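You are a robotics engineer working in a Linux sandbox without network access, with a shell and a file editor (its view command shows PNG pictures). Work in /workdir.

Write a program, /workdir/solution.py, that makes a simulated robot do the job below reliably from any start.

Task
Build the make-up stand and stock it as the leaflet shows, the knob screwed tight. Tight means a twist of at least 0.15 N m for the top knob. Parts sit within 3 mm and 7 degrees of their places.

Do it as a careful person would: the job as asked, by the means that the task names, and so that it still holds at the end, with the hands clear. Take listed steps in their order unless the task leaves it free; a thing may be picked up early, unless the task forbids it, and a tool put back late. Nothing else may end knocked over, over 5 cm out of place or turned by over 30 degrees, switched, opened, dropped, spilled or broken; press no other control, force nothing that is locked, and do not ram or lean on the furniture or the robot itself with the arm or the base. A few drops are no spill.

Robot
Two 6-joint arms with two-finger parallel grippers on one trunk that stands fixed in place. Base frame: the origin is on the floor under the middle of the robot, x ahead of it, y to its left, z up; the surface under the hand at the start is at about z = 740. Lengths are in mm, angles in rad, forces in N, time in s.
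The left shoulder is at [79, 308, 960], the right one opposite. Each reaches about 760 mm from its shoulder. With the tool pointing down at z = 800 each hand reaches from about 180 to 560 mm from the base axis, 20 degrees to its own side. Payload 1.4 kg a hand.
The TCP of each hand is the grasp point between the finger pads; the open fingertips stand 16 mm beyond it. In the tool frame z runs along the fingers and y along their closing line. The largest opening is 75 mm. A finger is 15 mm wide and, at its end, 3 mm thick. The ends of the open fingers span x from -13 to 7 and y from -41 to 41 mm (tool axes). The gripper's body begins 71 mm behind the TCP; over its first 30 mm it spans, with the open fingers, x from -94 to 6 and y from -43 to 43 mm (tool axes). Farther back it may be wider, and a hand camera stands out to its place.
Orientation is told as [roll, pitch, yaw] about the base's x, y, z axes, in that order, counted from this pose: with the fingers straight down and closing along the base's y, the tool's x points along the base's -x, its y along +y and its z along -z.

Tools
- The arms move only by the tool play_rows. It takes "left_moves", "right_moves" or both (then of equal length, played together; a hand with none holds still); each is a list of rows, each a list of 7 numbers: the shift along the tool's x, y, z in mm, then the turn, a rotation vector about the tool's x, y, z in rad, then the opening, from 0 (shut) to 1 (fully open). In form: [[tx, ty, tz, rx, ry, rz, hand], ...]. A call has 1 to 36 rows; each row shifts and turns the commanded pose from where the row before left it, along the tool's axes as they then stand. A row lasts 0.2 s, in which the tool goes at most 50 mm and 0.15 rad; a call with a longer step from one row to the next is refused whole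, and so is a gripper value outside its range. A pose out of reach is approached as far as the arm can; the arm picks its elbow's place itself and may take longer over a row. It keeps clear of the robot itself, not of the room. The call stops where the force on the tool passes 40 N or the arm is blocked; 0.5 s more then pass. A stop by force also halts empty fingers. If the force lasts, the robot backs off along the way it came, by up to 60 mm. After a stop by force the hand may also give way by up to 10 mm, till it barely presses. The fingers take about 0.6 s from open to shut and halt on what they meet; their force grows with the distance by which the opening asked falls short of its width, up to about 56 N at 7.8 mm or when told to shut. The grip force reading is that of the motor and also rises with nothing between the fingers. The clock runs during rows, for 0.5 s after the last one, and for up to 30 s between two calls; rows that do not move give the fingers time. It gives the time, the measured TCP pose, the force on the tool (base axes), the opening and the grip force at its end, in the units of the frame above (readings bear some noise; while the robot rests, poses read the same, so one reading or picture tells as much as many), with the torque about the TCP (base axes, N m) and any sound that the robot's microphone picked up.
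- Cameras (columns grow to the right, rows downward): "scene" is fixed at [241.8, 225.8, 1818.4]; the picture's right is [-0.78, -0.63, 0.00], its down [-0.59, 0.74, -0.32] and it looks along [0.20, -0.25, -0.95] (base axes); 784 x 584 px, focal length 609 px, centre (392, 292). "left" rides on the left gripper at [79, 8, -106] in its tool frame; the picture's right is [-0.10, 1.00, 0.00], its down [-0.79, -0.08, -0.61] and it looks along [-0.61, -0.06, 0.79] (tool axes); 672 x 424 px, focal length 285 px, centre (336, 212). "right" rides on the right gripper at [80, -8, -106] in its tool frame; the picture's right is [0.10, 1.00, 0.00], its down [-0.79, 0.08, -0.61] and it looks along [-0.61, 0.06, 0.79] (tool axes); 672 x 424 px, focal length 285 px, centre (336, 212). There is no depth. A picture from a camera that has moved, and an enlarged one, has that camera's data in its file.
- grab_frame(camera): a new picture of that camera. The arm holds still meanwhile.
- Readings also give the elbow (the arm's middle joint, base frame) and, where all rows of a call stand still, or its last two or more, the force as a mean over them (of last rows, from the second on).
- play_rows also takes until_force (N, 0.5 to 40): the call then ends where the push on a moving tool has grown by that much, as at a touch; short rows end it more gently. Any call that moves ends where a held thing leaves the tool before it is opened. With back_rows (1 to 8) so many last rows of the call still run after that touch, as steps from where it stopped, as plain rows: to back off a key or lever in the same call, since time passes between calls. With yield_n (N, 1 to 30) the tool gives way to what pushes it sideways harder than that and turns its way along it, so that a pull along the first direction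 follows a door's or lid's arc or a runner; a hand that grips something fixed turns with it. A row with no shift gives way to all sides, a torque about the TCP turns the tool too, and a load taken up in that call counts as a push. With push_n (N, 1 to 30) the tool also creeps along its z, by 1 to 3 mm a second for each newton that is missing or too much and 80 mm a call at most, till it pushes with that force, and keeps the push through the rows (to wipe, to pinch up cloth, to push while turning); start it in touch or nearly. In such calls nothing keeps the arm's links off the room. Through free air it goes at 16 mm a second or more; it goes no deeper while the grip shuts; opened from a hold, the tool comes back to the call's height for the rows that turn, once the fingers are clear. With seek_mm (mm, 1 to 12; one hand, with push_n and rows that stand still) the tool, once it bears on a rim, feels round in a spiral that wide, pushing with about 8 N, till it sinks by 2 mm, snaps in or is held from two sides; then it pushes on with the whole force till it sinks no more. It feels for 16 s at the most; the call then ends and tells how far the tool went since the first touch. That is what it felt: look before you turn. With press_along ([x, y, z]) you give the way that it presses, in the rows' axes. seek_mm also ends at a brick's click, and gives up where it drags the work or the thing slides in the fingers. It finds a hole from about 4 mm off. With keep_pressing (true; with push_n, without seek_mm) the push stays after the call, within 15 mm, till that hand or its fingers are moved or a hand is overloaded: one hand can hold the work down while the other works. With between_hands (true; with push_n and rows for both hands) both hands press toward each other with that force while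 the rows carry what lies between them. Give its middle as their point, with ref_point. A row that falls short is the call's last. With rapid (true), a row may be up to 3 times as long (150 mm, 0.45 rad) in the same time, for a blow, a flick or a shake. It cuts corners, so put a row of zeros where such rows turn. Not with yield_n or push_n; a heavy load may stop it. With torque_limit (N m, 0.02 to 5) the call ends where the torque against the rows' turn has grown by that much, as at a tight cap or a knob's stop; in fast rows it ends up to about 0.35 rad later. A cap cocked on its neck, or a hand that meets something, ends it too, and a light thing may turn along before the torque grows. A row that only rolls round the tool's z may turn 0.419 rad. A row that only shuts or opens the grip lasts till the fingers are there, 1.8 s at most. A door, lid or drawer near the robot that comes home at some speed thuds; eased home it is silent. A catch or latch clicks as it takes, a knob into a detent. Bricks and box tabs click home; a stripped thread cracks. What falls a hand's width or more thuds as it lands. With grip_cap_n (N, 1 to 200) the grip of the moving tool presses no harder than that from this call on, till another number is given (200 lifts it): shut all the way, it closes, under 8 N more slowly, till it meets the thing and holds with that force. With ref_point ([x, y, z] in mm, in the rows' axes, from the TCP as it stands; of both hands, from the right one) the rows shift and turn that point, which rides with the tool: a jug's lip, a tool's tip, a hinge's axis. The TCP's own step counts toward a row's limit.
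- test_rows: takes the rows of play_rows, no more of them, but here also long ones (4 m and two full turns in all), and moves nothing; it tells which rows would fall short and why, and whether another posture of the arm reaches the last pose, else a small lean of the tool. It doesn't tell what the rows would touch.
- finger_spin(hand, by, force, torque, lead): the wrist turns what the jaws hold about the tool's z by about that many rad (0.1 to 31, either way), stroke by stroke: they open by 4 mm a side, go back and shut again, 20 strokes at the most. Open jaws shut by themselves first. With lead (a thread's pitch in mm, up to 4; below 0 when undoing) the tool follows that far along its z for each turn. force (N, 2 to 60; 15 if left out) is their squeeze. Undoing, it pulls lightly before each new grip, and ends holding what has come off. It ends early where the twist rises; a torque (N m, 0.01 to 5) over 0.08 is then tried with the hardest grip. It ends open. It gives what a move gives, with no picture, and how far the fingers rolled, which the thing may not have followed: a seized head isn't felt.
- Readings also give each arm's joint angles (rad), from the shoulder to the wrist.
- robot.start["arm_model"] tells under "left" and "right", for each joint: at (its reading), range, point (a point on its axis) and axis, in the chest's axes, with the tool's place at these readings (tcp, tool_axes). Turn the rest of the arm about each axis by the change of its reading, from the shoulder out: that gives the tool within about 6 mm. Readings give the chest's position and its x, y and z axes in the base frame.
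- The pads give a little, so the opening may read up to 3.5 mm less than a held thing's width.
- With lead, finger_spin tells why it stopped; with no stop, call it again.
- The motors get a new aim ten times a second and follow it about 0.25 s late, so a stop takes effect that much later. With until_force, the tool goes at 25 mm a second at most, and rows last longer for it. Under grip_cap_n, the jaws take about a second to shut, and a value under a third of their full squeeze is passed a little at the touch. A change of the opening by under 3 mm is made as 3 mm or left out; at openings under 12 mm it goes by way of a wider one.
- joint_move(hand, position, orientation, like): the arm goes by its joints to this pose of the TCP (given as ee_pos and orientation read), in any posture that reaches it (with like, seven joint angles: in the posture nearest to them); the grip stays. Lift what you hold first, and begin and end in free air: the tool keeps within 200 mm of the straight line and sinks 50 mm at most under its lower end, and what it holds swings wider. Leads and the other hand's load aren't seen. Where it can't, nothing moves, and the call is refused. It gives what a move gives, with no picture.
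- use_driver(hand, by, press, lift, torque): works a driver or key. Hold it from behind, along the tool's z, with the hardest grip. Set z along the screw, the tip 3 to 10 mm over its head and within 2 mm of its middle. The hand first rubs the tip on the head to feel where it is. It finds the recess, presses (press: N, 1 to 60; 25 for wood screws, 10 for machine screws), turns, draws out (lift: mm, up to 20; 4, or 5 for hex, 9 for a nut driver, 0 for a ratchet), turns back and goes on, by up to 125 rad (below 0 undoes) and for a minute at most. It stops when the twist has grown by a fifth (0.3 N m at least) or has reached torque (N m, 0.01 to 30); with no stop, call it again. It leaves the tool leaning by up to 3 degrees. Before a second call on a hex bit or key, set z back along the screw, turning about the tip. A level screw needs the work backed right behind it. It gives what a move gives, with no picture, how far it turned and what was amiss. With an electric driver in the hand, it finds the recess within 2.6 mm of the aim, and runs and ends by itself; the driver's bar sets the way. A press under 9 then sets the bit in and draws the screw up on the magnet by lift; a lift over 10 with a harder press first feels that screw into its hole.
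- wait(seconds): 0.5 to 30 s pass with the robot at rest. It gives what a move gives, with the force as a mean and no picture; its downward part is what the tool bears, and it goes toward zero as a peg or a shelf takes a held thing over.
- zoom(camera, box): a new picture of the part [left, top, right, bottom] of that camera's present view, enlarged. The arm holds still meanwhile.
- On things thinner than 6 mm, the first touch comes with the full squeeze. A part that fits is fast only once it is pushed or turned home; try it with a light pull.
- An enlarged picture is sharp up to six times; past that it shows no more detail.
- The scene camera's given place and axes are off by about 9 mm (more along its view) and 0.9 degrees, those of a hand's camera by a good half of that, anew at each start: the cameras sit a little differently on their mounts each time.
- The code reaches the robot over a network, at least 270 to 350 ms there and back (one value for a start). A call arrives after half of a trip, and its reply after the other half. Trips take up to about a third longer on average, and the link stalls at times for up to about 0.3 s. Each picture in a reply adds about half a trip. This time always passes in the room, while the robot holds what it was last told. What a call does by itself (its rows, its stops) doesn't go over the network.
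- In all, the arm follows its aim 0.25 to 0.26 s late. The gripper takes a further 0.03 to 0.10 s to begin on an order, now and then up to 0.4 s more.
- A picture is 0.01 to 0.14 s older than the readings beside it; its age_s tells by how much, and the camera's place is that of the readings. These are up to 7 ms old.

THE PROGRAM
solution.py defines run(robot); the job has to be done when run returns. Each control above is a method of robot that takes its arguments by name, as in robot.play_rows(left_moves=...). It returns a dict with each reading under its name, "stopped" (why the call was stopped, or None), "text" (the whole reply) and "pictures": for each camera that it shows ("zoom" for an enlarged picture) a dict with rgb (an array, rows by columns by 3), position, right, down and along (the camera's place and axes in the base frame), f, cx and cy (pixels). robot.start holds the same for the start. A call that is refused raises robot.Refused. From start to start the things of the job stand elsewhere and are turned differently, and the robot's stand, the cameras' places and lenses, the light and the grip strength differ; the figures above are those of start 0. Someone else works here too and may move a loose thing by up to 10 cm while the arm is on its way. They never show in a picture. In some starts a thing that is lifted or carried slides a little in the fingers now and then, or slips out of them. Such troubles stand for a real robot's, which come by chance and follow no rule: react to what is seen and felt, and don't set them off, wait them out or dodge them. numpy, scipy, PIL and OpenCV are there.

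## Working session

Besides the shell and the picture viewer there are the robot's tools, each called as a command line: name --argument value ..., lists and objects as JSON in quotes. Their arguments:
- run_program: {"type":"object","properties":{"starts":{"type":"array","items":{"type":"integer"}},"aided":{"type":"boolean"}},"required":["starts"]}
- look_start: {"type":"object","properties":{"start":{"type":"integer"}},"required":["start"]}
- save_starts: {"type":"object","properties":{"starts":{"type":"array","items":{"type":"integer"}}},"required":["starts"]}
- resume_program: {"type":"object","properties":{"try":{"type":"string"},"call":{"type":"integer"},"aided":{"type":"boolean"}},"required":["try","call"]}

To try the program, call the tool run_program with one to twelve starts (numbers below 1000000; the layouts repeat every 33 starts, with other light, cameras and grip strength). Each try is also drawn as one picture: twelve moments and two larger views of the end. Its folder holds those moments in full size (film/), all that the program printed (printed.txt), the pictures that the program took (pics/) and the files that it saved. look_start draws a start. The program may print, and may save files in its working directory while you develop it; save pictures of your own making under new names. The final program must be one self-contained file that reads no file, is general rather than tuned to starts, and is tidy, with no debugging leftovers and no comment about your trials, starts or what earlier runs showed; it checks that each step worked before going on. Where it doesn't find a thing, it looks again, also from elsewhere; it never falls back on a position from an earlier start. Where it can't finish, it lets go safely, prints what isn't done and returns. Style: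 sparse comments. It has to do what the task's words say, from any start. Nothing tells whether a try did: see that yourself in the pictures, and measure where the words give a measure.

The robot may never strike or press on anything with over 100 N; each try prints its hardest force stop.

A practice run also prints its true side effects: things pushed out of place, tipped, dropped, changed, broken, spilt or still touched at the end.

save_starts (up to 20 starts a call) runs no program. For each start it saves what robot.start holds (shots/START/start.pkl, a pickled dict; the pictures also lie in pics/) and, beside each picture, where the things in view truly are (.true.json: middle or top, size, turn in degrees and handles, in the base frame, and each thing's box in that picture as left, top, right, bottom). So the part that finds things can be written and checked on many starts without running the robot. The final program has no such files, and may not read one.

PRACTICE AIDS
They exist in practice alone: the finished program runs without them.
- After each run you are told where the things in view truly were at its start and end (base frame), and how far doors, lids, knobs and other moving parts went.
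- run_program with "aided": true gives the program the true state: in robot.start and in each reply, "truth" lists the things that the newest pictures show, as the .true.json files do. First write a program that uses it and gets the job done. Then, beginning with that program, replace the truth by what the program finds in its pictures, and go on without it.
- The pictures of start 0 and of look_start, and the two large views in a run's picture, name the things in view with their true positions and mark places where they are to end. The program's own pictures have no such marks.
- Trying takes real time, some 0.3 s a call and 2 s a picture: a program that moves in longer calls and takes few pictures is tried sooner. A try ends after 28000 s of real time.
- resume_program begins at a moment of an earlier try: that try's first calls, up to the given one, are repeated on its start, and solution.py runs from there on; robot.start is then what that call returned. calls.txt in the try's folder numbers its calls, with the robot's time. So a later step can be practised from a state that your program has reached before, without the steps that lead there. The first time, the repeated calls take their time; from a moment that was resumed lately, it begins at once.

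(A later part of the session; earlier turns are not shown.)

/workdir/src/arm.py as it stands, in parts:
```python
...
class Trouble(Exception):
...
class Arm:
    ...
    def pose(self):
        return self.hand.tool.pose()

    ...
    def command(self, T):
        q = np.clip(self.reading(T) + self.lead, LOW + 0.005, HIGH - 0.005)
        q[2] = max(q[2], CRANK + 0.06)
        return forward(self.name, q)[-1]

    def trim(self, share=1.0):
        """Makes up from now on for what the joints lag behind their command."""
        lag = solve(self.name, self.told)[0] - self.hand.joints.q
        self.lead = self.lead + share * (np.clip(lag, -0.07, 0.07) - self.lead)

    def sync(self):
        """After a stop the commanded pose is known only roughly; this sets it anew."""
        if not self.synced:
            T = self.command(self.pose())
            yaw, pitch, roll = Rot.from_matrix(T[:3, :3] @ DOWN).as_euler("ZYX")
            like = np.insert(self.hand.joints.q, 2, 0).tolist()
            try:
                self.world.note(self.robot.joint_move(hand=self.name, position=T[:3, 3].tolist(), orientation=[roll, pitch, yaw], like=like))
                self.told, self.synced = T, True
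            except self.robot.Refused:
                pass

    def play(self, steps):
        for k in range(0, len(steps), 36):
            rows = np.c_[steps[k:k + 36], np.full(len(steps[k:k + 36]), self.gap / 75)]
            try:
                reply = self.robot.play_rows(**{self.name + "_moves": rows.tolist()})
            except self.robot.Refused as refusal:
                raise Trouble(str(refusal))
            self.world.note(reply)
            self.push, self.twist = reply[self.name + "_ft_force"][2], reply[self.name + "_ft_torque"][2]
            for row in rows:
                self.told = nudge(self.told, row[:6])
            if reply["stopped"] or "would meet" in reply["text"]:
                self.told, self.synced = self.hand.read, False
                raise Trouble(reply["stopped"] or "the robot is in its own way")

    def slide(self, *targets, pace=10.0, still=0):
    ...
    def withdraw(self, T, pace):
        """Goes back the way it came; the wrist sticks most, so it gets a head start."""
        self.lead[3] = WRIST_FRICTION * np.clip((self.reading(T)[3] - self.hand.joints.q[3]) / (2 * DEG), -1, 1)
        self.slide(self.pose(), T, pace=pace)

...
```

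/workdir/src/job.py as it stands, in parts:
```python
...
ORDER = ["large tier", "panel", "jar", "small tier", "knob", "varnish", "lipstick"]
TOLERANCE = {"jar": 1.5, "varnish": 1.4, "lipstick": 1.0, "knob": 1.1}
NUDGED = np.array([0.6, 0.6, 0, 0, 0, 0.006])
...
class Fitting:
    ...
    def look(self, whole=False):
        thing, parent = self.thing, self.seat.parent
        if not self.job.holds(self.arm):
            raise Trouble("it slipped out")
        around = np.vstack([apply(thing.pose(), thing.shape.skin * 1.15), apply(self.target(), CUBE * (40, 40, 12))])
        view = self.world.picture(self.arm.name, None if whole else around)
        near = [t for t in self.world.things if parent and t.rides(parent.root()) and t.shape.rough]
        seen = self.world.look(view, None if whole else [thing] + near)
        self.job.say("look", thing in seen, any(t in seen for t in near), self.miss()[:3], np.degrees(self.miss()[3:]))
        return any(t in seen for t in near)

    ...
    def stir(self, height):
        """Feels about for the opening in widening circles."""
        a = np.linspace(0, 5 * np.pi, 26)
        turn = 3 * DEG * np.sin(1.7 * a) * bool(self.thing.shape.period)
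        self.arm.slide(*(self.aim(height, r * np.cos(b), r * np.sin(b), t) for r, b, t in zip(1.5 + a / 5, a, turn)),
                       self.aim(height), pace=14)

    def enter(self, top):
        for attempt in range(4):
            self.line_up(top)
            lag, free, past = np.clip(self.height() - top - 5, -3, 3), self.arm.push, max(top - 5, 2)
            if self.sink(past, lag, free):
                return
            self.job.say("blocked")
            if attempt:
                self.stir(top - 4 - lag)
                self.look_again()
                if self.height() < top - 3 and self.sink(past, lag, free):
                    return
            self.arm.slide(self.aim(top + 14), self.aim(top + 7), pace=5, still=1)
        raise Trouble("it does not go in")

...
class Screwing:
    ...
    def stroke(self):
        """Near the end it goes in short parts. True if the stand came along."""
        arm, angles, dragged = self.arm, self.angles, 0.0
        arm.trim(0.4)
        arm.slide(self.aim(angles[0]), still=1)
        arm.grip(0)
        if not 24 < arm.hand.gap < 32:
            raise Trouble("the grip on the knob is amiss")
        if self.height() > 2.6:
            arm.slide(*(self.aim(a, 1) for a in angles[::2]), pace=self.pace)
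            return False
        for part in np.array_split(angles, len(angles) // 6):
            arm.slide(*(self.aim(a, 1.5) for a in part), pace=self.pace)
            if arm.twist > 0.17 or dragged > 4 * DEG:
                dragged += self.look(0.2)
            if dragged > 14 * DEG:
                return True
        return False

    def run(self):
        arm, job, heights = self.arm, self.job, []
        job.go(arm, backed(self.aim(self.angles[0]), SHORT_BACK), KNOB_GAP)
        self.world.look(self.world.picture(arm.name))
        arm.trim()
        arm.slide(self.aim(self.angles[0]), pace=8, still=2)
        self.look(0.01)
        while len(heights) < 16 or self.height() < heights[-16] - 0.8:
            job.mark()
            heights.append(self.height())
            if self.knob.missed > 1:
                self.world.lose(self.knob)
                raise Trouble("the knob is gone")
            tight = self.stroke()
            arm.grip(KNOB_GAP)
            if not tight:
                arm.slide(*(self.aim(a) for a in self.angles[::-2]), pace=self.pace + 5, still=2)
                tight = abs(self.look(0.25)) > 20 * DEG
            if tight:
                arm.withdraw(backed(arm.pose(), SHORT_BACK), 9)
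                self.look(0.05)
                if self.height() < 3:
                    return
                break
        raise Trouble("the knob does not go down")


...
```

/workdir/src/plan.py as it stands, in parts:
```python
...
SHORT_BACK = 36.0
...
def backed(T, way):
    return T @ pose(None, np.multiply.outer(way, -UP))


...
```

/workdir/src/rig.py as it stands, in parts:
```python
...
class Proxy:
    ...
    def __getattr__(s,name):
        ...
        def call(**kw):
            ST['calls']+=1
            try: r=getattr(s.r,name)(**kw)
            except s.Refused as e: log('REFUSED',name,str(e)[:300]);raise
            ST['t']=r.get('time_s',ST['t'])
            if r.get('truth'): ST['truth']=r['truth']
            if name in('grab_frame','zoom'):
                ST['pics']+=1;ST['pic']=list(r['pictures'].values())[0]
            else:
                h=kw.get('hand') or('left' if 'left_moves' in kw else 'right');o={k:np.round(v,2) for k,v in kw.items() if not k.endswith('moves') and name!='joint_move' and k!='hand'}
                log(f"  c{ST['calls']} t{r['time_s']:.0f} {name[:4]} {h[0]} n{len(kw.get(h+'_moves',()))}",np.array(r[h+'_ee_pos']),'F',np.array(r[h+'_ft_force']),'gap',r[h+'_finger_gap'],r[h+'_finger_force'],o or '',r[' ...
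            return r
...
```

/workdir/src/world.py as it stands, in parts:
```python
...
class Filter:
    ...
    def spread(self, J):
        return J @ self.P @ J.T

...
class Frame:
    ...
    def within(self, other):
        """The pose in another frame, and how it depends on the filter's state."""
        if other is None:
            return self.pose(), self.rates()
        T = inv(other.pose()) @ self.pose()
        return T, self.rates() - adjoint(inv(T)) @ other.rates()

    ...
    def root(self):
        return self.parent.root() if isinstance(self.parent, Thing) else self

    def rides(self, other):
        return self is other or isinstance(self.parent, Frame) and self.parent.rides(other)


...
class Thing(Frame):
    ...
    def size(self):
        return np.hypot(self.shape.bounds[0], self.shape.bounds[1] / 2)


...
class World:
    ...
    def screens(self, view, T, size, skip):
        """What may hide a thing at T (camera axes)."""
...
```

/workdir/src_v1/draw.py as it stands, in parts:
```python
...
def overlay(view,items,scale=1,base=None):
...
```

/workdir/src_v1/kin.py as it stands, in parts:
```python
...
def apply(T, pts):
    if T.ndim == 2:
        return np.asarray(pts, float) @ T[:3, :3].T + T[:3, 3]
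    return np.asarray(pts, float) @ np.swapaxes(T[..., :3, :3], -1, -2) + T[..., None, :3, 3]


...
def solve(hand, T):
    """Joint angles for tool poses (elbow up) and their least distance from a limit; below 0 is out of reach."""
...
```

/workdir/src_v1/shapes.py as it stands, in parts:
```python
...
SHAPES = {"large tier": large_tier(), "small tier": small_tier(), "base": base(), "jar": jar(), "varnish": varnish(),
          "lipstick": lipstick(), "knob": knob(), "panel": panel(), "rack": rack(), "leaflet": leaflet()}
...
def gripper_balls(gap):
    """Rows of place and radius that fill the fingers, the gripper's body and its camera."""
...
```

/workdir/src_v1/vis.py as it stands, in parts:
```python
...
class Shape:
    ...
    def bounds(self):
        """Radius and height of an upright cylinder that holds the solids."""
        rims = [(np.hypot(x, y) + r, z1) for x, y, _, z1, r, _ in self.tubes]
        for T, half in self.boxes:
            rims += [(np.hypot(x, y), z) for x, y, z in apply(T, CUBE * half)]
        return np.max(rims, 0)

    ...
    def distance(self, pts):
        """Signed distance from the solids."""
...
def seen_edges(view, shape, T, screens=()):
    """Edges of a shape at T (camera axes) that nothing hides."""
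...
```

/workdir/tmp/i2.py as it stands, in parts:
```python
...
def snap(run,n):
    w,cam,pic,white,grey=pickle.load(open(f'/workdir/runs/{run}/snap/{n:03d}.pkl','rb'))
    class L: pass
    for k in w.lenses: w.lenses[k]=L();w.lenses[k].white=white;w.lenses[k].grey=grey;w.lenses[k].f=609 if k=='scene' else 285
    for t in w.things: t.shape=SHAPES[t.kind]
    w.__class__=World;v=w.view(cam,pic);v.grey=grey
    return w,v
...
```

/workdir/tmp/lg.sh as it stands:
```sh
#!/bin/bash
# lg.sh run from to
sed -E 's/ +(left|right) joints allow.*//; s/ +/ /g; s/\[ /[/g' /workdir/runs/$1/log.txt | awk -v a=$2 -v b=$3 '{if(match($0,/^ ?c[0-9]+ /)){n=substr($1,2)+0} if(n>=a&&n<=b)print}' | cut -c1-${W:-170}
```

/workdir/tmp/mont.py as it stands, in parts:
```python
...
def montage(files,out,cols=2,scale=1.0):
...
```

```bash
cd /workdir/tmp; cat > k2.py <<'E'
from i2 import *
ims=[]
for n in (48,49,55,62):
    w,v=snap('022_start6',n)
    t=[t for t in w.all('panel') if t.parent is w.hands['left'].tool][0]
    T,J=t.within(v.eye);shape=t.shape
    scr=w.screens(v,T,t.size(),[t]);E=seen_edges(v,shape,T,scr);E0=seen_edges(v,shape,T)
    print(n,len(E),len(E0),inv(T)[:3,3],np.sqrt(np.diag(w.filter.spread(J)))[:3])
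    im=overlay(v,[(shape,T,())]);im[v.mask>0]=im[v.mask>0]//4*3
    ims.append(im)
montage(ims,'a.png',2)
E
OMP_NUM_THREADS=1 python k2.py; cat mont.py ../src/draw.py
```

```text
48 33 33 [-104.9    7.9  148.7] [2.  1.4 1.2]
49 32 32 [-104.3    8.2  150.2] [2.2 0.6 1.4]
55 2 32 [-103.8    8.5  151. ] [1.2 0.4 1.4]
62 0 32 [-103.8    8.5  151. ] [3.7 1.  2. ]
import sys,cv2,numpy as np
def montage(files,out,cols=2,scale=1.0):
    ims=[cv2.imread(f) if isinstance(f,str) else f for f in files]
    ims=[cv2.resize(i,None,fx=scale,fy=scale,interpolation=cv2.INTER_AREA) if scale!=1 else i for i in ims]
    h=max(i.shape[0] for i in ims);w=max(i.shape[1] for i in ims)
    rows=(len(ims)+cols-1)//cols
    M=np.zeros((rows*h,cols*w,3),np.uint8)
    for k,i in enumerate(ims):
        M[k//cols*h:k//cols*h+i.shape[0],k%cols*w:k%cols*w+i.shape[1]]=i
    cv2.imwrite(out,M)
if __name__=='__main__':
    montage(sys.argv[4:],sys.argv[1],int(sys.argv[2]),float(sys.argv[3]))
from vis import *
def overlay(view,items,scale=1,base=None):
    img=cv2.resize(view.rgb[:,:,::-1],None,fx=scale,fy=scale,interpolation=cv2.INTER_CUBIC) if base is None else base
    img=np.ascontiguousarray(img)
    for it in items:
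        shape,T=it[:2];screens=it[2] if len(it)>2 else ()
        E=seen_edges(view,shape,T,screens)
        if not len(E): continue
        P,uv,n,off,w=match(view,E,T,2,1.0)
        for p,o,k in zip(uv,off,w):
            q=((p+0.5)*scale-0.5)*16
            cv2.circle(img,(int(q[0]),int(q[1])),18,(0,255,0) if abs(o)<1.2 and k>0.12 else (0,0,255),-1,cv2.LINE_AA,4)
    return img
```

View /workdir/tmp/a.png

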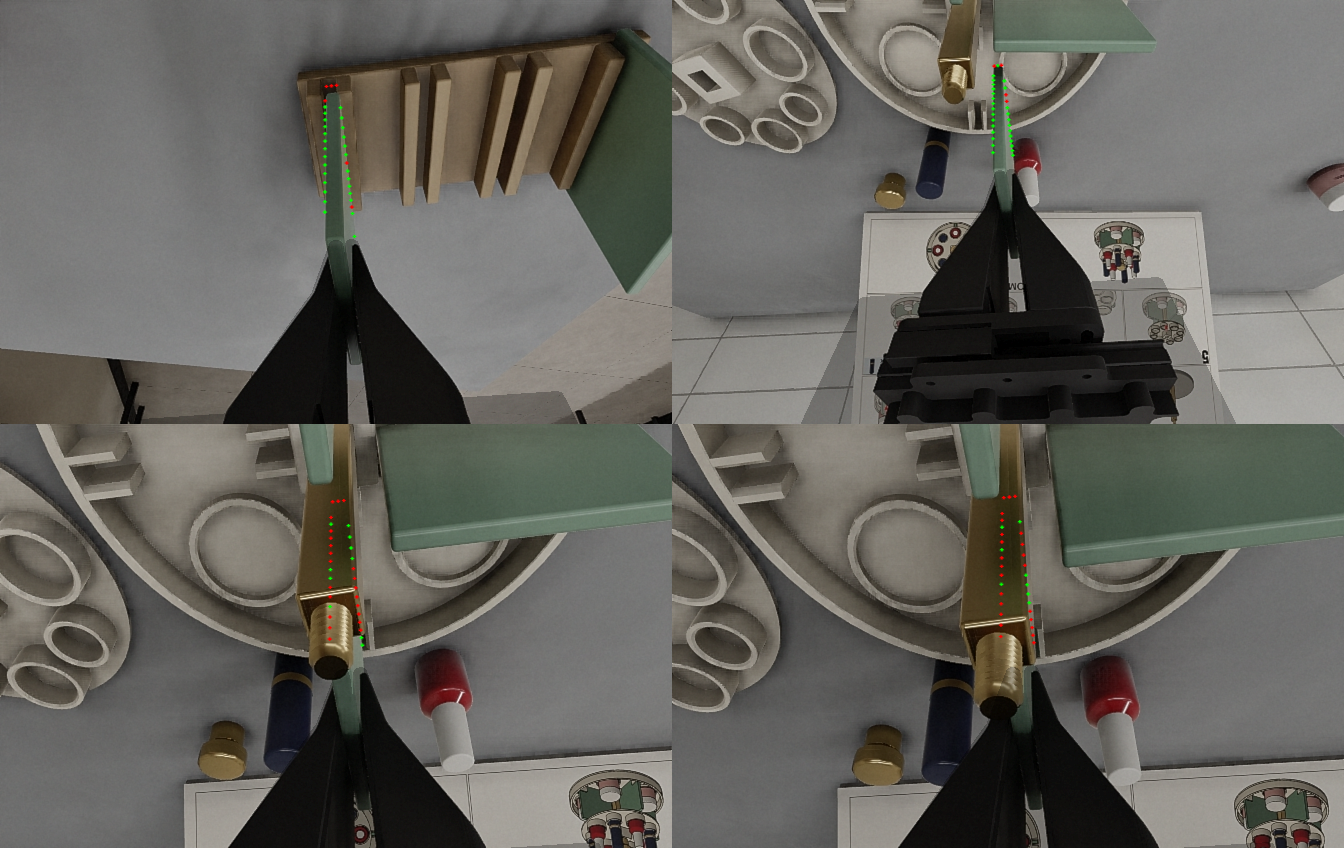

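```bash
cd /workdir/src; python - <<'E'
import re
def sub(f,a,b):
    s=open(f).read();assert s.count(a)==1,(f,a,s.count(a));open(f,'w').write(s.replace(a,b))
sub('arm.py','''            if reply["stopped"] or "would meet" in reply["text"]:
                self.told, self.synced = self.hand.read, False
                raise Trouble(reply["stopped"] or "the robot is in its own way")
''','''            halted = reply["stopped"] or "would meet" in reply["text"] and "the robot is in its own way"
            if halted or "out of reach" in reply["text"]:
                self.told, self.synced = self.hand.read, False
            if halted:
                raise Trouble(halted)
''')
sub('arm.py','''    def trim(self, share=1.0):
        """Makes up from now on for what the joints lag behind their command."""
        lag = solve(self.name, self.told)[0] - self.hand.joints.q
        self.lead = self.lead + share * (np.clip(lag, -0.07, 0.07) - self.lead)
''','''    def lag(self):
        return solve(self.name, self.told)[0] - self.hand.joints.q

    def trim(self, share=1.0):
        """Makes up from now on for what the joints lag behind their command."""
        self.lead = self.lead + share * (np.clip(self.lag(), -0.07, 0.07) - self.lead)
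''')
sub('arm.py','''        if not self.synced:
''','''        if not self.synced or self.gap and np.abs(self.lag()).max() > 2.2 * DEG:
''')
sub('job.py','''t.rides(parent.root()) and t.shape.rough]''','''t.rides(parent.root()) and t.shape.bounds[0] > 60]''')
sub('job.py','''"knob": 1.1}''','''"knob": 1.1, "panel": 1.1}''')
sub('job.py','''            if attempt:
                self.stir(top - 4 - lag)''','''            if attempt or self.thing.kind == "panel":
                self.stir(top - 4 - lag)''')
sub('job.py','''        for part in np.array_split(angles, len(angles) // 6):''','''        for part in np.array_split(angles, len(angles) // 5):''')
sub('job.py','''            if dragged > 14 * DEG:
                return True''','''            if dragged > 14 * DEG or arm.twist > 0.65:
                return True''')
sub('job.py','''                arm.withdraw(backed(arm.pose(), SHORT_BACK), 9)
''','''                arm.withdraw(backed(arm.pose(), SHORT_BACK), 9)
                arm.synced = False
''')
sub('rig.py',"'gap',r[h+'_finger_gap']","'tz',r[h+'_ft_torque'][2],'gap',r[h+'_finger_gap']")
E
cd ..; OMP_NUM_THREADS=1 python - <<'E'
import sys;sys.path.insert(0,'src')
from shapes import *
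print({k:s.bounds.round() for k,s in SHAPES.items()})
E
```

```text
{'large tier': array([88., 20.]), 'small tier': array([73., 26.]), 'base': array([ 65., 132.]), 'jar': array([20., 38.]), 'varnish': array([13., 68.]), 'lipstick': array([10., 72.]), 'knob': array([14., 30.]), 'panel': array([35., 76.]), 'rack': array([76., 22.]), 'leaflet': array([258., 277.])}
```

```bash
cd /workdir; sed -i 's/or arm.twist > 0.65:/or arm.twist > 0.65 and self.height() < 1.6:/' src/job.py; cat tmp/fake.py | head -40; OMP_NUM_THREADS=1 timeout 500 python tmp/fake.py 1 | tail -5
```

```text
import sys;sys.path.insert(0,'/workdir/src');sys.path.insert(0,'/workdir')
import os;os.makedirs('/workdir/tmp/fk',exist_ok=True);os.chdir('/workdir/tmp/fk')
from kin import *
import pickle,cv2,solution
class Fake:
    class Refused(Exception): pass
    def __init__(s,n):
        s.start=pickle.load(open(f'/workdir/shots/{n}/start.pkl','rb'));s.r={k:v for k,v in s.start.items() if k!='pictures'};s.r.update(stopped=None,text='')
        s.T={h:read_pose(s.start,h) for h in SIDE}
    def play_rows(s,**kw):
        for h in SIDE:
            for row in kw.get(h+'_moves',[]):
                assert norm(row[:3])<=50 and norm(row[3:6])<=.15,row
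                s.T[h]=nudge(s.T[h],row[:6]);s.r[h+'_finger_gap']=row[6]*75
            s.r[h+'_ee_pos']=s.T[h][:3,3].tolist();s.r[h+'_orientation']=Rot.from_matrix(s.T[h][:3,:3]@DOWN).as_euler('ZYX')[::-1].tolist()
        return dict(s.r)
    def joint_move(s,**kw): return dict(s.r)
    def grab_frame(s,camera): return {'pictures':{camera:s.start['pictures'][camera]}}
    def zoom(s,camera,box):
        p=dict(s.start['pictures'][camera]);H,W=p['rgb'].shape[:2];l,t,r,b=box;k=W/(r-l)
        p['rgb']=cv2.resize(p['rgb'][t:b,l:r],None,fx=k,fy=k);p['f']*=k;p['cx']=(p['cx']-l)*k;p['cy']=(p['cy']-t)*k
        return {'pictures':{'zoom':p}}
solution.run(Fake(int(sys.argv[1])))
  File "/workdir/src/job.py", line 529, in fill
    raise Trouble(f"{kind}: {trouble}")
arm.Trouble: large tier: it has moved

missing ['large tier'] seated 0 real 134 259 101
```

run_program --starts '[1,12]'

```text
start 1: the program ran to its end; ended at 1262 s after 638 calls; force stops 1, the hardest at 40 N; side effects: none; picture: runs/023_start1/film.png
truly, at the start (base frame, mm): large tier middle [553.0, 284.0, 750.0], turned 2.0 degrees; small tier middle [589.0, -160.0, 753.0], turned 177.0 degrees; divider panel middle [452.0, 461.0, 786.0], turned -98.0 degrees; night cream jar middle [666.0, 449.0, 759.0], turned 64.0 degrees; nail varnish bottle middle [594.0, 29.0, 774.0], turned -178.0 degrees; navy lipstick middle [347.0, -249.0, 776.0], turned -141.0 degrees; divider panel middle [490.0, 455.0, 786.0], turned -98.0 degrees; night cream jar middle [420.0, 364.0, 759.0], turned -118.0 degrees; nail varnish bottle middle [715.0, -188.0, 774.0], turned 85.0 degrees; navy lipstick middle [406.0, -210.0, 776.0], turned -142.0 degrees; divider panel middle [528.0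, 450.0, 786.0], turned -98.0 degrees; night cream jar middle [349.0, 356.0, 759.0], turned -121.0 degrees; nail varnish bottle middle [383.0, -396.0, 774.0], turned 66.0 degrees; navy lipstick middle [479.0, -356.0, 776.0], turned 98.0 degrees; divider panel middle [565.0, 445.0, 786.0], turned -98.0 degrees; night cream jar middle [361.0, -80.0, 759.0], turned 85.0 degrees
truly, at the end (base frame, mm): large tier middle [417.0, 25.0, 764.0], turned 28.0 degrees; small tier middle [417.0, 25.0, 847.0], turned -152.0 degrees; divider panel middle [394.0, 67.0, 796.0], turned 118.0 degrees; night cream jar middle [363.0, 40.0, 777.0], turned 12.0 degrees; nail varnish bottle middle [392.0, 72.0, 872.0], turned -179.0 degrees; navy lipstick middle [401.0, -26.0, 874.0], turned -140.0 degrees; nail varnish bottle middle [464.0, 51.0, 872.0], turned 114.0 degrees; navy lipstick middle [366.0, 41.0, 874.0], turned -98.0 degrees; divider panel middle [459.0, 47.0, 796.0], turned -152.0 degrees; nail varnish bottle middle [371.0, -1.0, 872.0], turned 106.0 degrees; navy lipstick middle [433.0, 76.0, 874.0], turned 148.0 degrees; divider panel middle [374.0, 2.0, 796.0], turned -152.0 degrees; night cream jar middle [432.0, 78.0, 777.0], turned 95.0 degrees; nail varnish bottle middle [442.0, -21.0, 872.0], turned 78.0 degrees; navy lipstick middle [468.0, 9.0, 874.0], turned 55.0 degrees; top knob middle [417.0, 25.0, 875.0], turned -131.0 degrees
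The stand is built and stocked, and its knob is tight.
missing [] seated 19 real 2100 638 236

start 12: the program ran to its end; ended at 1495 s after 774 calls; force stops 0; side effects: none; picture: runs/023_start12/film.png
truly, at the start (base frame, mm): large tier middle [591.0, 247.0, 750.0], turned 4.0 degrees; small tier middle [519.0, -166.0, 753.0], turned -112.0 degrees; divider panel middle [460.0, 396.0, 786.0], turned -77.0 degrees; night cream jar middle [380.0, 342.0, 759.0], turned -165.0 degrees; nail varnish bottle middle [438.0, -32.0, 774.0], turned 107.0 degrees; navy lipstick middle [602.0, -389.0, 776.0], turned -6.0 degrees; divider panel middle [497.0, 404.0, 786.0], turned -77.0 degrees; night cream jar middle [720.0, 414.0, 759.0], turned 109.0 degrees; nail varnish bottle middle [412.0, 180.0, 774.0], turned -147.0 degrees; navy lipstick middle [673.0, -35.0, 776.0], turned -166.0 degrees; divider panel middle [534.0, 413.0, 786.0], turned -77.0 degrees; night cream jar middle [379.0, 3.0, 759.0], turned 76.0 degrees; nail varnish bottle middle [718.0, -160.0, 774.0], turned -89.0 degrees; navy lipstick middle [374.0, -386.0, 776.0], turned -142.0 degrees; divider panel middle [571.0, 421.0, 786.0], turned -77.0 degrees; night cream jar middle [343.0, 250.0, 759.0], turned 132.0 degrees
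truly, at the end (base frame, mm): large tier middle [529.0, 50.0, 764.0], turned 11.0 degrees; small tier middle [529.0, 50.0, 847.0], turned -77.0 degrees; night cream jar middle [482.0, 80.0, 777.0], turned -173.0 degrees; nail varnish bottle middle [581.0, 61.0, 872.0], turned 119.0 degrees; navy lipstick middle [575.0, 22.0, 874.0], turned 20.0 degrees; divider panel middle [520.0, 97.0, 796.0], turned 101.0 degrees; nail varnish bottle middle [478.0, 39.0, 872.0], turned -158.0 degrees; navy lipstick middle [557.0, 94.0, 874.0], turned -132.0 degrees; divider panel middle [482.0, 41.0, 796.0], turned -168.0 degrees; night cream jar middle [500.0, 3.0, 777.0], turned 171.0 degrees; nail varnish bottle middle [542.0, -2.0, 872.0], turned -72.0 degrees; navy lipstick middle [485.0, 79.0, 874.0], turned -78.0 degrees; divider panel middle [539.0, 3.0, 796.0], turned -78.0 degrees; nail varnish bottle middle [517.0, 101.0, 872.0], turned 15.0 degrees; navy lipstick middle [501.0, 5.0, 874.0], turned 114.0 degrees; top knob middle [529.0, 50.0, 875.0], turned 179.0 degrees
The stand is built and stocked, and its knob is tight.
missing [] seated 19 real 2497 774 278
```

```bash
cd /workdir; sed -i "s/t=re.search(r'gap \\\\S+ \\\\S+ (.\*)',l)/t=re.search(r'gap \\\\S+ \\\\S+ (.*)',l)/" tmp/sm.py; python tmp/sm.py 023_start1 023_start12 | cut -c1-520
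```

```text
== 023_start1
c21 t60 large l15:35 looks 17 blind 0 nostand 13 gr 1 Fz 5 blocked blocked put [-1.2 0.2 0.6] [-0.1 -0. -0.7]
c76 t148 panel l28:33 looks 3 blind 2 nostand 0 gr 2 Fz 8 put [ 1. -1.5 0.4] [-0.1 -0.4 -0.1]
c98 t192 panel l28:34 looks 3 blind 2 nostand 0 gr 2 Fz 11 put [1. 0.7 0.8] [ 0.2 -0.2 -0.9]
c120 t232 panel l15:35 looks 6 blind 0 nostand 0 gr 1 Fz 5 put [ 3.6 -0.6 0.2] [-0.2 -1.2 -0.4]
c146 t275 panel l28:35 looks 3 blind 0 nostand 0 gr 2 Fz 9 put [-0.1 -0.7 1.3] [-0. -0.7 -0.2]
c168 t316 jar l42:30 looks 3 blind 0 nostand 0 gr 1 Fz 7 put [1.2 0.4 1. ] [-0.1 -0.1 0. ]
c189 t351 jar l49:33 looks 4 blind 0 nostand 0 gr 2 Fz 6 put [2.3 1.3 0.2] [ 0.4 -0.2 -0.1]
c211 t390 base r42:29 looks 0 blind 0 nostand 0 gr 2 Fz 2
c228 t431 jar l0:30 looks 4 blind 0 nostand 2 gr 2 Fz 30 <c251 stopped in row 6 (left hand): the force on the tool passed its limit at 40 N (the readings are from after the stop); the commanded> <c252 stops so far: 1, the hardest at 40 N> TROUBLE stopped in row 6 (left hand): the force on the tool passed its limit at 40 N (the readings a <c253 stops so far: 1, the hardest at 40 N> <c254 stops so far: 1, the hardest at 40 N> <c256 stops so far: 1, the hardest at 40 N> <c258 stops so far: 1, the hardest at 40 N> <c25
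c268 t509 jar l0:31 looks 3 blind 3 nostand 0 gr 1 Fz 5 <c269 stops so far: 1, the hardest at 40 N> <c271 stops so far: 1, the hardest at 40 N> <c273 stops so far: 1, the hardest at 40 N> <c274 stops so far: 1, the hardest at 40 N> <c275 stops so far: 1, the hardest at 40 N> <c277 stops so far: 1, the hardest at 40 N> <c279 stops so far: 1, the hardest at 40 N> <c280 stops so far: 1, the hardest at 40 N> <c282 stops so far: 1, the hardest at 40 N> <c284 stops so far: 1, the hardest at 40 N> <c285 stops so far: 1, t
c287 t542 jar l49:32 looks 3 blind 0 nostand 0 gr 1 Fz 9 <c288 stops so far: 1, the hardest at 40 N> <c290 stops so far: 1, the hardest at 40 N> <c292 stops so far: 1, the hardest at 40 N> <c293 stops so far: 1, the hardest at 40 N> <c294 stops so far: 1, the hardest at 40 N> <c296 stops so far: 1, the hardest at 40 N> <c298 stops so far: 1, the hardest at 40 N> <c299 stops so far: 1, the hardest at 40 N> <c301 stops so far: 1, the hardest at 40 N> <c303 stops so far: 1, the hardest at 40 N> <c304 stops so far: 1, 
c306 t574 small r25:33 looks 9 blind 0 nostand 1 gr 2 Fz 10 <c307 stops so far: 1, the hardest at 40 N> <c308 stops so far: 1, the hardest at 40 N> <c310 stops so far: 1, the hardest at 40 N> <c312 stops so far: 1, the hardest at 40 N> <c313 stops so far: 1, the hardest at 40 N> <c314 stops so far: 1, the hardest at 40 N> <c315 stops so far: 1, the hardest at 40 N> <c317 stops so far: 1, the hardest at 40 N> <c319 stops so far: 1, the hardest at 40 N> <c321 stops so far: 1, the hardest at 40 N> <c323 stops so far: 
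c338 t624 knob r15:36 looks 4 blind 0 nostand 0 gr 1 Fz 7 <c339 stops so far: 1, the hardest at 40 N> <c341 stops so far: 1, the hardest at 40 N> <c343 stops so far: 1, the hardest at 40 N> <c344 stops so far: 1, the hardest at 40 N> <c345 stops so far: 1, the hardest at 40 N> <c347 stops so far: 1, the hardest at 40 N> <c349 stops so far: 1, the hardest at 40 N> <c351 stops so far: 1, the hardest at 40 N> <c353 stops so far: 1, the hardest at 40 N> <c354 stops so far: 1, the hardest at 40 N> <c356 stops so far: 1,
c455 t955 varni r49:33 looks 4 blind 1 nostand 0 gr 1 Fz 8 <c456 stops so far: 1, the hardest at 40 N> <c457 stops so far: 1, the hardest at 40 N> <c458 stops so far: 1, the hardest at 40 N> <c460 stops so far: 1, the hardest at 40 N> <c462 stops so far: 1, the hardest at 40 N> <c463 stops so far: 1, the hardest at 40 N> <c464 stops so far: 1, the hardest at 40 N> <c466 stops so far: 1, the hardest at 40 N> <c468 stops so far: 1, the hardest at 40 N> <c470 stops so far: 1, the hardest at 40 N> <c472 stops so far: 1
c478 t996 varni l34:35 looks 3 blind 0 nostand 0 gr 2 Fz 6 <c479 stops so far: 1, the hardest at 40 N> <c480 stops so far: 1, the hardest at 40 N> <c482 stops so far: 1, the hardest at 40 N> <c484 stops so far: 1, the hardest at 40 N> <c485 stops so far: 1, the hardest at 40 N> <c486 stops so far: 1, the hardest at 40 N> <c487 stops so far: 1, the hardest at 40 N> <c489 stops so far: 1, the hardest at 40 N> <c491 stops so far: 1, the hardest at 40 N> <c493 stops so far: 1, the hardest at 40 N> <c495 stops so far: 1
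c499 t1034 varni r25:37 looks 3 blind 0 nostand 0 gr 1 Fz 3 <c500 stops so far: 1, the hardest at 40 N> <c501 stops so far: 1, the hardest at 40 N> <c503 stops so far: 1, the hardest at 40 N> <c505 stops so far: 1, the hardest at 40 N> <c506 stops so far: 1, the hardest at 40 N> <c507 stops so far: 1, the hardest at 40 N> <c509 stops so far: 1, the hardest at 40 N> <c511 stops so far: 1, the hardest at 40 N> <c513 stops so far: 1, the hardest at 40 N> <c515 stops so far: 1, the hardest at 40 N> <c516 stops so far: 
c519 t1067 varni r15:38 looks 5 blind 0 nostand 0 gr 1 Fz 3 <c520 stops so far: 1, the hardest at 40 N> <c522 stops so far: 1, the hardest at 40 N> <c524 stops so far: 1, the hardest at 40 N> <c525 stops so far: 1, the hardest at 40 N> <c526 stops so far: 1, the hardest at 40 N> <c528 stops so far: 1, the hardest at 40 N> <c530 stops so far: 1, the hardest at 40 N> <c532 stops so far: 1, the hardest at 40 N> <c534 stops so far: 1, the hardest at 40 N> <c536 stops so far: 1, the hardest at 40 N> <c538 stops so far: 
c542 t1102 lipst r25:36 looks 6 blind 0 nostand 0 gr 1 Fz 2 <c543 stops so far: 1, the hardest at 40 N> <c545 stops so far: 1, the hardest at 40 N> <c547 stops so far: 1, the hardest at 40 N> <c548 stops so far: 1, the hardest at 40 N> <c549 stops so far: 1, the hardest at 40 N> <c551 stops so far: 1, the hardest at 40 N> <c553 stops so far: 1, the hardest at 40 N> <c555 stops so far: 1, the hardest at 40 N> <c557 stops so far: 1, the hardest at 40 N> <c559 stops so far: 1, the hardest at 40 N> <c560 stops so far: 
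c569 t1147 lipst r25:36 looks 6 blind 0 nostand 0 gr 1 Fz 6 <c570 stops so far: 1, the hardest at 40 N> <c572 stops so far: 1, the hardest at 40 N> <c574 stops so far: 1, the hardest at 40 N> <c575 stops so far: 1, the hardest at 40 N> <c576 stops so far: 1, the hardest at 40 N> <c578 stops so far: 1, the hardest at 40 N> <c580 stops so far: 1, the hardest at 40 N> <c582 stops so far: 1, the hardest at 40 N> <c584 stops so far: 1, the hardest at 40 N> <c586 stops so far: 1, the hardest at 40 N> <c588 stops so far: 
c594 t1186 lipst r15:36 looks 4 blind 0 nostand 0 gr 2 Fz 5 <c595 stops so far: 1, the hardest at 40 N> <c597 stops so far: 1, the hardest at 40 N> <c599 stops so far: 1, the hardest at 40 N> <c600 stops so far: 1, the hardest at 40 N> <c601 stops so far: 1, the hardest at 40 N> <c602 stops so far: 1, the hardest at 40 N> <c604 stops so far: 1, the hardest at 40 N> <c606 stops so far: 1, the hardest at 40 N> <c607 stops so far: 1, the hardest at 40 N> <c609 stops so far: 1, the hardest at 40 N> <c611 stops so far: 
c617 t1223 lipst r15:37 looks 4 blind 0 nostand 0 gr 1 Fz 4 <c618 stops so far: 1, the hardest at 40 N> <c620 stops so far: 1, the hardest at 40 N> <c622 stops so far: 1, the hardest at 40 N> <c623 stops so far: 1, the hardest at 40 N> <c624 stops so far: 1, the hardest at 40 N> <c626 stops so far: 1, the hardest at 40 N> <c628 stops so far: 1, the hardest at 40 N> <c630 stops so far: 1, the hardest at 40 N> <c632 stops so far: 1, the hardest at 40 N> <c634 stops so far: 1, the hardest at 40 N> <c635 stops so far: 
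== 023_start12
c21 t50 large l25:35 looks 12 blind 0 nostand 6 gr 1 Fz 3 put [ 0.2 0.1 -0.2] [ 0. 0.2 -0.2]
c62 t111 panel l28:29 looks 17 blind 15 nostand 0 gr 1 Fz 11 blocked blocked blocked put [ 1.5 -0.8 -0.8] [-0.3 -0. -0.6]
c116 t213 panel l28:32 looks 22 blind 0 nostand 0 gr 1 Fz 11 blocked blocked put [-0.8 -0.1 0.7] [-0. 0.6 0.6]
c182 t332 panel l15:33 looks 4 blind 0 nostand 0 gr 2 Fz 9 put [-0.4 -0.7 0. ] [-0.3 -0.3 -0.5]
c205 t374 panel l25:38 looks 5 blind 0 nostand 0 gr 1 Fz 5 put [0.4 0.2 0.3] [ 0.4 -0.3 0.1]
c229 t411 base l42:30 looks 0 blind 0 nostand 0 gr 1 Fz 3
c244 t444 panel l15:34 looks 3 blind 0 nostand 0 gr 1 Fz 5 put [-0.8 -0.7 -0.7] [-0.6 -0.1 -0.2]
c265 t482 jar l49:32 looks 4 blind 0 nostand 0 gr 1 Fz 6 put [ 2.5 -0.6 0.3] [ 0.2 -0. -0.1]
c286 t517 jar r49:33 looks 6 blind 0 nostand 0 gr 1 Fz 4 put [0.1 1. 0.6] [0.4 0.2 0.2]
c312 t564 base l42:30 looks 0 blind 0 nostand 0 gr 1 Fz 5
c332 t608 jar l42:31 looks 3 blind 0 nostand 0 gr 1 Fz 6 put [1.3 0.7 0.2] [ 0. -0.1 -0.3]
c351 t646 base l42:28 looks 0 blind 0 nostand 0 gr 1 Fz 3
c366 t678 jar l49:30 looks 3 blind 0 nostand 0 gr 2 Fz 4 put [2.1 0.7 0.5] [-0.2 0. -0.3]
c387 t715 small r42:32 looks 8 blind 0 nostand 7 gr 2 Fz 4 put [-0.5 -0.8 0.5] [ 0.1 -0.1 -0.2]
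c419 t769 knob l34:35 looks 3 blind 0 nostand 0 gr 1 Fz 8 put [0.2 0.4 7.8] [ -0.2 0.1 -46.6] 7.5 7.1 6.8 6.4 6.0 5.6 5.3 4.8 4.5 4.1 3.6 3.3 2.7 2.4 2.0 1.6 1.2 0.8 0.5 0.5/48.3/0.36 0.4/37.9/0.4 0.3/13.6/0.5 0.6
c583 t1169 varni r49:32 looks 6 blind 0 nostand 0 gr 1 Fz 4 put [ 0.6 -0.2 -1.1] [ 0. -0.3 -0.3]
c611 t1218 varni l34:35 looks 6 blind 0 nostand 0 gr 1 Fz 3 put [ 0.6 -1.5 -0.1] [-0.9 -0.4 -0.4]
c638 t1266 varni l25:37 looks 3 blind 0 nostand 0 gr 1 Fz 2 put [ 0.1 1.5 -0.1] [ 0.5 -0.2 0.4]
c658 t1297 varni l25:37 looks 3 blind 0 nostand 0 gr 1 Fz 2 put [-0.5 -0.8 -0.4] [ 0. -0.1 -0.3]
c678 t1328 lipst r49:30 looks 8 blind 1 nostand 1 gr 1 Fz 2 put [ 0.5 0.3 -1.4] [-0.1 0.3 0.2]
c710 t1383 lipst r42:34 looks 3 blind 1 nostand 0 gr 2 Fz 7 put [ 0.6 0.4 -0.2] [ 0.1 -0.3 -0. ]
c730 t1417 lipst r34:34 looks 5 blind 0 nostand 0 gr 1 Fz 3 put [ 1.8 -0.6 -0.6] [-0.3 -0.2 0.4]
c754 t1456 lipst r34:36 looks 3 blind 0 nostand 0 gr 1 Fz 4 put [ 1.7 0.3 -0.5] [ 0.5 0.2 -0.3]
```

View /workdir/runs/023_start1/film.png

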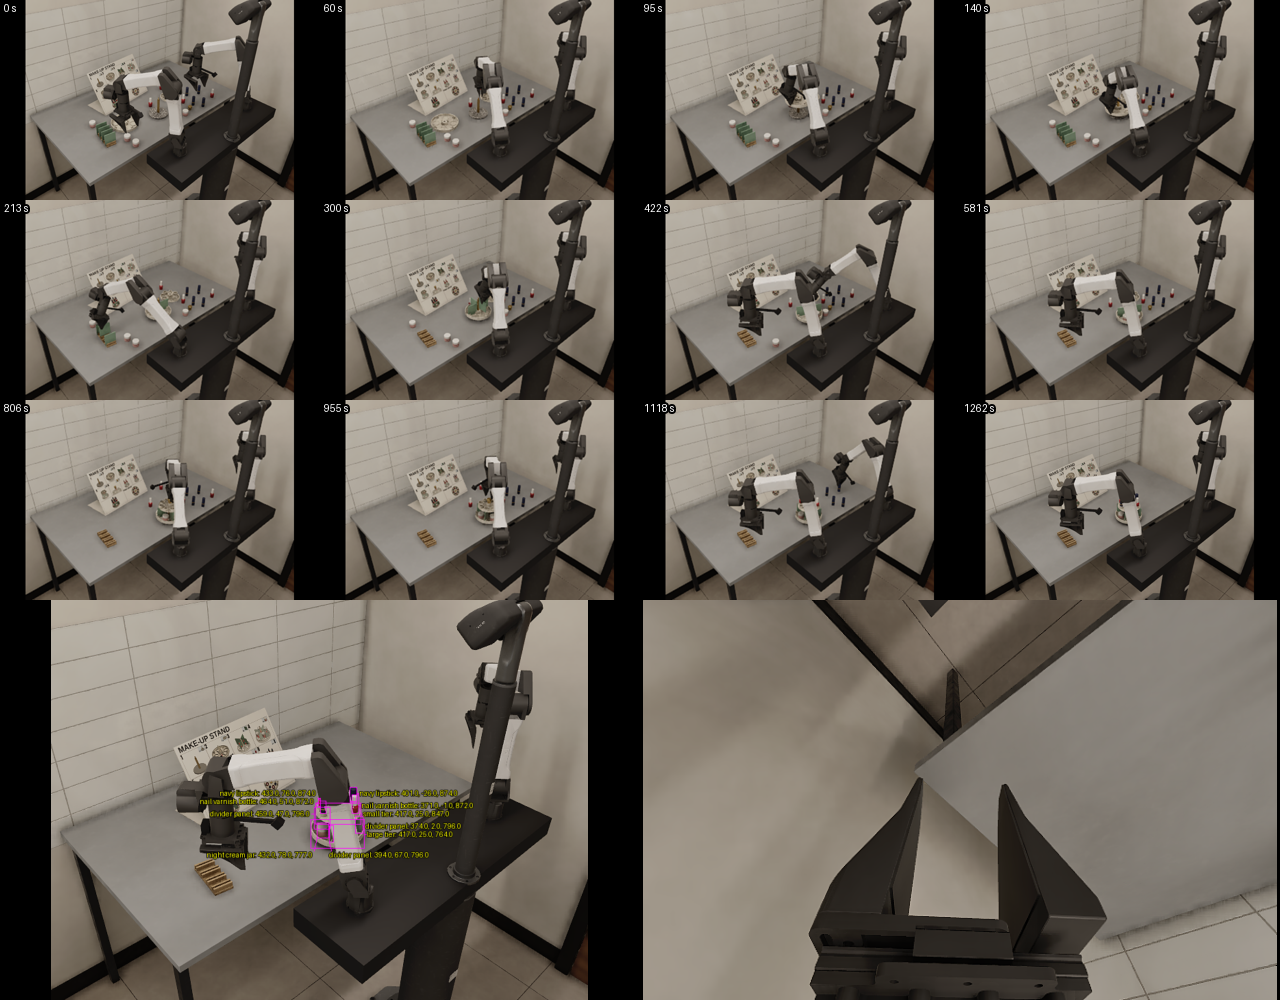

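```bash
cd /workdir; sed -i "s/'chest','truth','stopped'))/'chest','truth','stopped','stops so far'))/" src/rig.py; sed -i 's/ stops so far: [0-9]*, the hardest at [0-9]* N//' runs/023_start1/log.txt; W=210 tmp/lg.sh 023_start1 228 268
```

```text
 c229 t438 play r n18 [230.5 -467.7 987. ] F [0.6 -1. -2.2] tz 0.07 gap 23.8 0.1 
 c230 t445 play l n27 [355.5 -91.7 827. ] F [-6.2 9.7 -0.5] tz 0.07 gap 53.2 0.1 
 p91 left f285 lar:0.85/82/s11/d3.5 sma:0.98/48/s6/d2.8 kno:0.96/25/s4/d2.0 pan:0.76/38/s3/d0.6 jar:0.62/55/s4/d0.9 jar:0.59/41/s2/d0.8 jar:0.74/84/s2/d1.0 var:0.41/22/s0/d0.6 var:0.81/86/s3/d1.2 lip:0.85/79/s2
## c231 t445 seen True [0.4 0.3 -0. ]
 c232 t447 play l n4 [359.2 -94.5 808.3] F [0.8 -2.1 2.2] tz 0.08 gap 53.2 0.1 
 p92 left f821 jar:0.73/70/s2/d0.9
 c234 t450 play l n5 [360.6 -94.5 780. ] F [-1.2 0.8 1.8] tz -0.03 gap 53.2 0.0 
## c234 t450 at grasp [0.2 1.9 -2.9] [-0.3 0. 1.1]
 c235 t452 play l n6 [358.7 -93.2 776.9] F [0.5 -0.5 2.1] tz -0.05 gap 53.2 0.0 
## c235 t452 at grasp [0.6 -0.5 0.1] [-0.2 0.3 -0. ]
 c236 t454 play l n1 [358.9 -93. 776.6] F [-5.3 8.3 2.3] tz 0.0 gap 37.4 55.4 
## c236 t454 gap 37.4 of 39
 c237 t456 play l n6 [358. -90.5 798.6] F [-0.1 1.1 -2.1] tz -0.07 gap 37.4 54.7 
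 p93 left f681 jar*:0.81/43/s3/d2.1
 c239 t461 play l n17 [433.8 59.5 895.5] F [-4.6 3.3 -0.3] tz 0.05 gap 37.4 54.8 
 p94 left f285 lar:0.88/248/s3/d1.9 sma:0.99/464/s1/d1.2 kno:1.00/48/s0/d0.3 pan:0.94/16/s0/d0.2 pan:0.91/33/s1/d0.6 pan:1.00/24/s0/d0.3 pan:0.97/38/s0/d0.2 jar*:0.70/50/s0/d0.2 var:0.73/86/s0/d0.1 var:0.87/87/
## c240 t461 look True True [-20.7 33.5 104.6] [-0.5 1.1 0.8]
 c241 t465 play l n9 [462.2 36.4 818.6] F [6.6 -5.3 9.3] tz 0.12 gap 37.4 54.4 
 c242 t467 play l n6 [466.1 41.2 808. ] F [3.7 2.1 18.1] tz -0.02 gap 37.4 55.2 
 c243 t469 play l n6 [465.5 39.8 806.1] F [-1.1 8.4 20.9] tz -0.15 gap 37.4 55.2 
 p95 left f640 lar:0.85/75/s12/d4.4 jar*:0.82/50/s0/d0.2
## c244 t469 look True True [5.7 8.1 15.9] [1.7 -0.7 -0.6]
 c245 t472 play l n6 [463.9 39.2 805.3] F [4.7 5.6 25.8] tz -0.17 gap 37.4 55.0 
 c246 t474 play l n6 [463.8 39.3 804.7] F [1. 9.8 26.7] tz -0.18 gap 37.4 55.1 
 c247 t476 play l n6 [462.3 40. 802.8] F [3.6 8.1 27.4] tz -0.19 gap 37.4 54.9 
 c248 t478 play l n6 [461.4 40. 801.9] F [7. 7.4 29.1] tz -0.1 gap 37.4 54.6 
 c249 t480 play l n6 [461.9 39.5 802.2] F [4. 9.7 28.2] tz -0.16 gap 37.4 55.2 
 c250 t482 play l n6 [461.3 39.5 802. ] F [8.1 8.2 28.1] tz -0.12 gap 37.4 55.3 
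 c251 t484 play l n6 [464.9 43.2 806.1] F [4.1 3.5 15.3] tz 0.07 gap 37.4 54.4 stopped in row 6 (left hand): the force on the tool passed its limit at 40 N (the readings are from after the stop); the commanded 
 c252 t487 play l n8 [460.5 41.5 800.1] F [8.7 8.2 30.1] tz -0.12 gap 37.4 54.5 
## c252 t487 TROUBLE stopped in row 6 (left hand): the force on the tool passed its limit at 40 N (the readings are from after the stop); the commanded pose is now the measured one
 c253 t488 join l n0 [460.3 41.5 799.4] F [3.8 10.7 29.2] tz -0.2 gap 37.4 54.8 
 c254 t496 play l n29 [482.4 196.7 786.4] F [-9.1 1.5 1. ] tz -0.03 gap 37.4 54.9 
 p96 left f285 lar:0.88/123/s4/d2.1 sma:0.96/400/s4/d1.4 pan:1.00/24/s3/d0.9 jar*:0.64/50/s1/d0.7 var:1.00/17/s2/d1.2
## c255 t496 look True False [-0.1 -3.8 16.4] [-1.8 0.7 -0.5]
 c256 t499 play l n7 [478.2 196.2 776.6] F [-1.5 -0.1 2.8] tz -0.06 gap 37.4 55.2 
 p97 left f612 jar*:0.62/50/s1/d0.8
## c257 t499 look True False [0.8 1.6 7. ] [0.8 -0.5 0. ]
 c258 t501 play l n4 [478.4 196.9 769.9] F [-4. 0.9 2. ] tz -0.05 gap 37.4 54.8 
 c259 t502 play l n1 [477.1 196.7 767.1] F [5.5 -0.9 -0.4] tz -0.07 gap 60.5 0.2 
 c260 t505 play l n7 [477.4 196.8 812.8] F [1.1 0.4 -3.2] tz -0.02 gap 60.5 0.0 
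 p98 left f285 jar:0.81/93/s1/d0.9
## c261 t505 put [0.9 1.5 0. ] [-0. 0. 0.2]
 p99 left f285 lar:0.93/193/s4/d1.6 sma:0.97/412/s2/d0.9 pan:0.68/37/s2/d0.7 pan:0.94/16/s1/d0.6 jar:0.76/93/s0/d0.2 var:1.00/22/s2/d1.2
 c263 t509 play l n13 [265.7 506.3 987.6] F [4. 4.6 1.1] tz -0.05 gap 60.5 0.1 
 p100 scene f2374 kno:0.98/50/s0/d0.2 var:0.89/87/s0/d1.1 var:0.90/86/s0/d0.8 lip:0.90/94/s0/d0.3 lip:0.89/94/s0/d0.5 lip:0.89/96/s0/d0.7 lip:0.89/96/s0/d0.7
 p101 scene f2220 lar:0.95/21/s0/d0.2 kno:0.96/50/s0/d0.2 jar:0.85/97/s1/d1.4 var:0.87/87/s0/d0.9 var:0.83/86/s0/d0.5 var:0.87/86/s0/d0.4 lip:0.90/94/s0/d0.5 lip:0.89/94/s0/d0.5 lip:0.89/96/s0/d0.5 lip:0.89/96/
 p102 scene f2076 lar:0.95/20/s0/d0.1 rac:0.97/148/s18/d1.7 kno:0.98/50/s0/d0.2 jar:0.86/95/s0/d0.9 jar:0.88/97/s0/d1.3 var:0.87/86/s0/d0.3 var:0.84/86/s0/d0.4 lip:0.90/93/s0/d1.0 lip:0.88/96/s0/d0.8
 p103 scene f1816 lar:0.83/23/s0/d0.2 rac:0.98/148/s12/d1.9 jar:0.87/95/s0/d0.8 jar:0.88/97/s0/d1.2 var:0.92/86/s0/d0.2
CHECKPOINT 267 real 771
 p104 scene f1459 rac:0.97/148/s7/d2.0 kno:0.98/50/s0/d0.5 jar:0.85/95/s0/d0.9 jar:0.86/93/s0/d1.1 var:0.90/87/s0/d0.5 var:0.91/86/s0/d0.8 var:0.90/86/s0/d0.5 lip:0.88/94/s0/d1.2 lip:0.87/94/s0/d1.4 lip:0.86/96
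## c268 t509 MOVE jar [340.5 356. ] left lean 0 score 31 to [458. 41.9 758.1]
```

```bash
cd /workdir/tmp; cat > k3.py <<'E'
from i2 import *
w,v=snap('023_start1',95)
h=w.hands['left'];T=h.tool.pose();print(T.round(2),h.joints.q.round(2))
t=[t for t in w.all('jar') if t.parent is h.tool][0]
G=gripper_balls(37);pts=apply(T,G[:,:3])
for o in w.things:
    if o is t: continue
    d=o.shape.distance(apply(inv(o.pose()),pts))-G[:,3]
    if d.min()<25: print(o.kind,o.pose()[:3,3],d.min().round(1),G[d.argmin()], apply(inv(T),apply(o.pose(),UP*o.shape.bounds[1])))
from mont import montage
montage([f'../runs/023_start1/ov/{n:03d}.jpg' for n in (94,95)],'a.png',2)
E
OMP_NUM_THREADS=1 python k3.py; ls ../runs/023_start1/film
```

```text
[[  0.2   1.    0.  458.8]
 [  1.   -0.2   0.   48.8]
 [  0.   -0.   -1.  804. ]
 [  0.    0.    0.    1. ]] [ 0.7  1.   1.   1.1  1.6 -1.1]
large tier [405.8  22.1 754.2] 14.9 [ 4.6 20.  16.   0. ] [-36.5 -47.7  28.5]
panel [386.6 -21.6 758.4] 15.9 [-51. -35. -40.   0.] [-80.1 -59.1 -33.6]
panel [425.8  67.5 758.4] 4.6 [  7.  -32.6 -34.    0. ] [ 14.4 -35.6 -29.8]
panel [450.    2.3 758.5] -1.5 [-40.8 -18.5 -28.    0. ] [-45.9  -0.6 -32.3]
base [405.9  22.  740. ] -4.3 [-25. -40. -76.  14.] [-32.7 -47.5 -69.3]
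00_0s.png
01_60s.png
02_95s.png
03_140s.png
04_213s.png
05_300s.png
06_422s.png
07_581s.png
08_806s.png
09_955s.png
10_1118s.png
11_1262s.png
```

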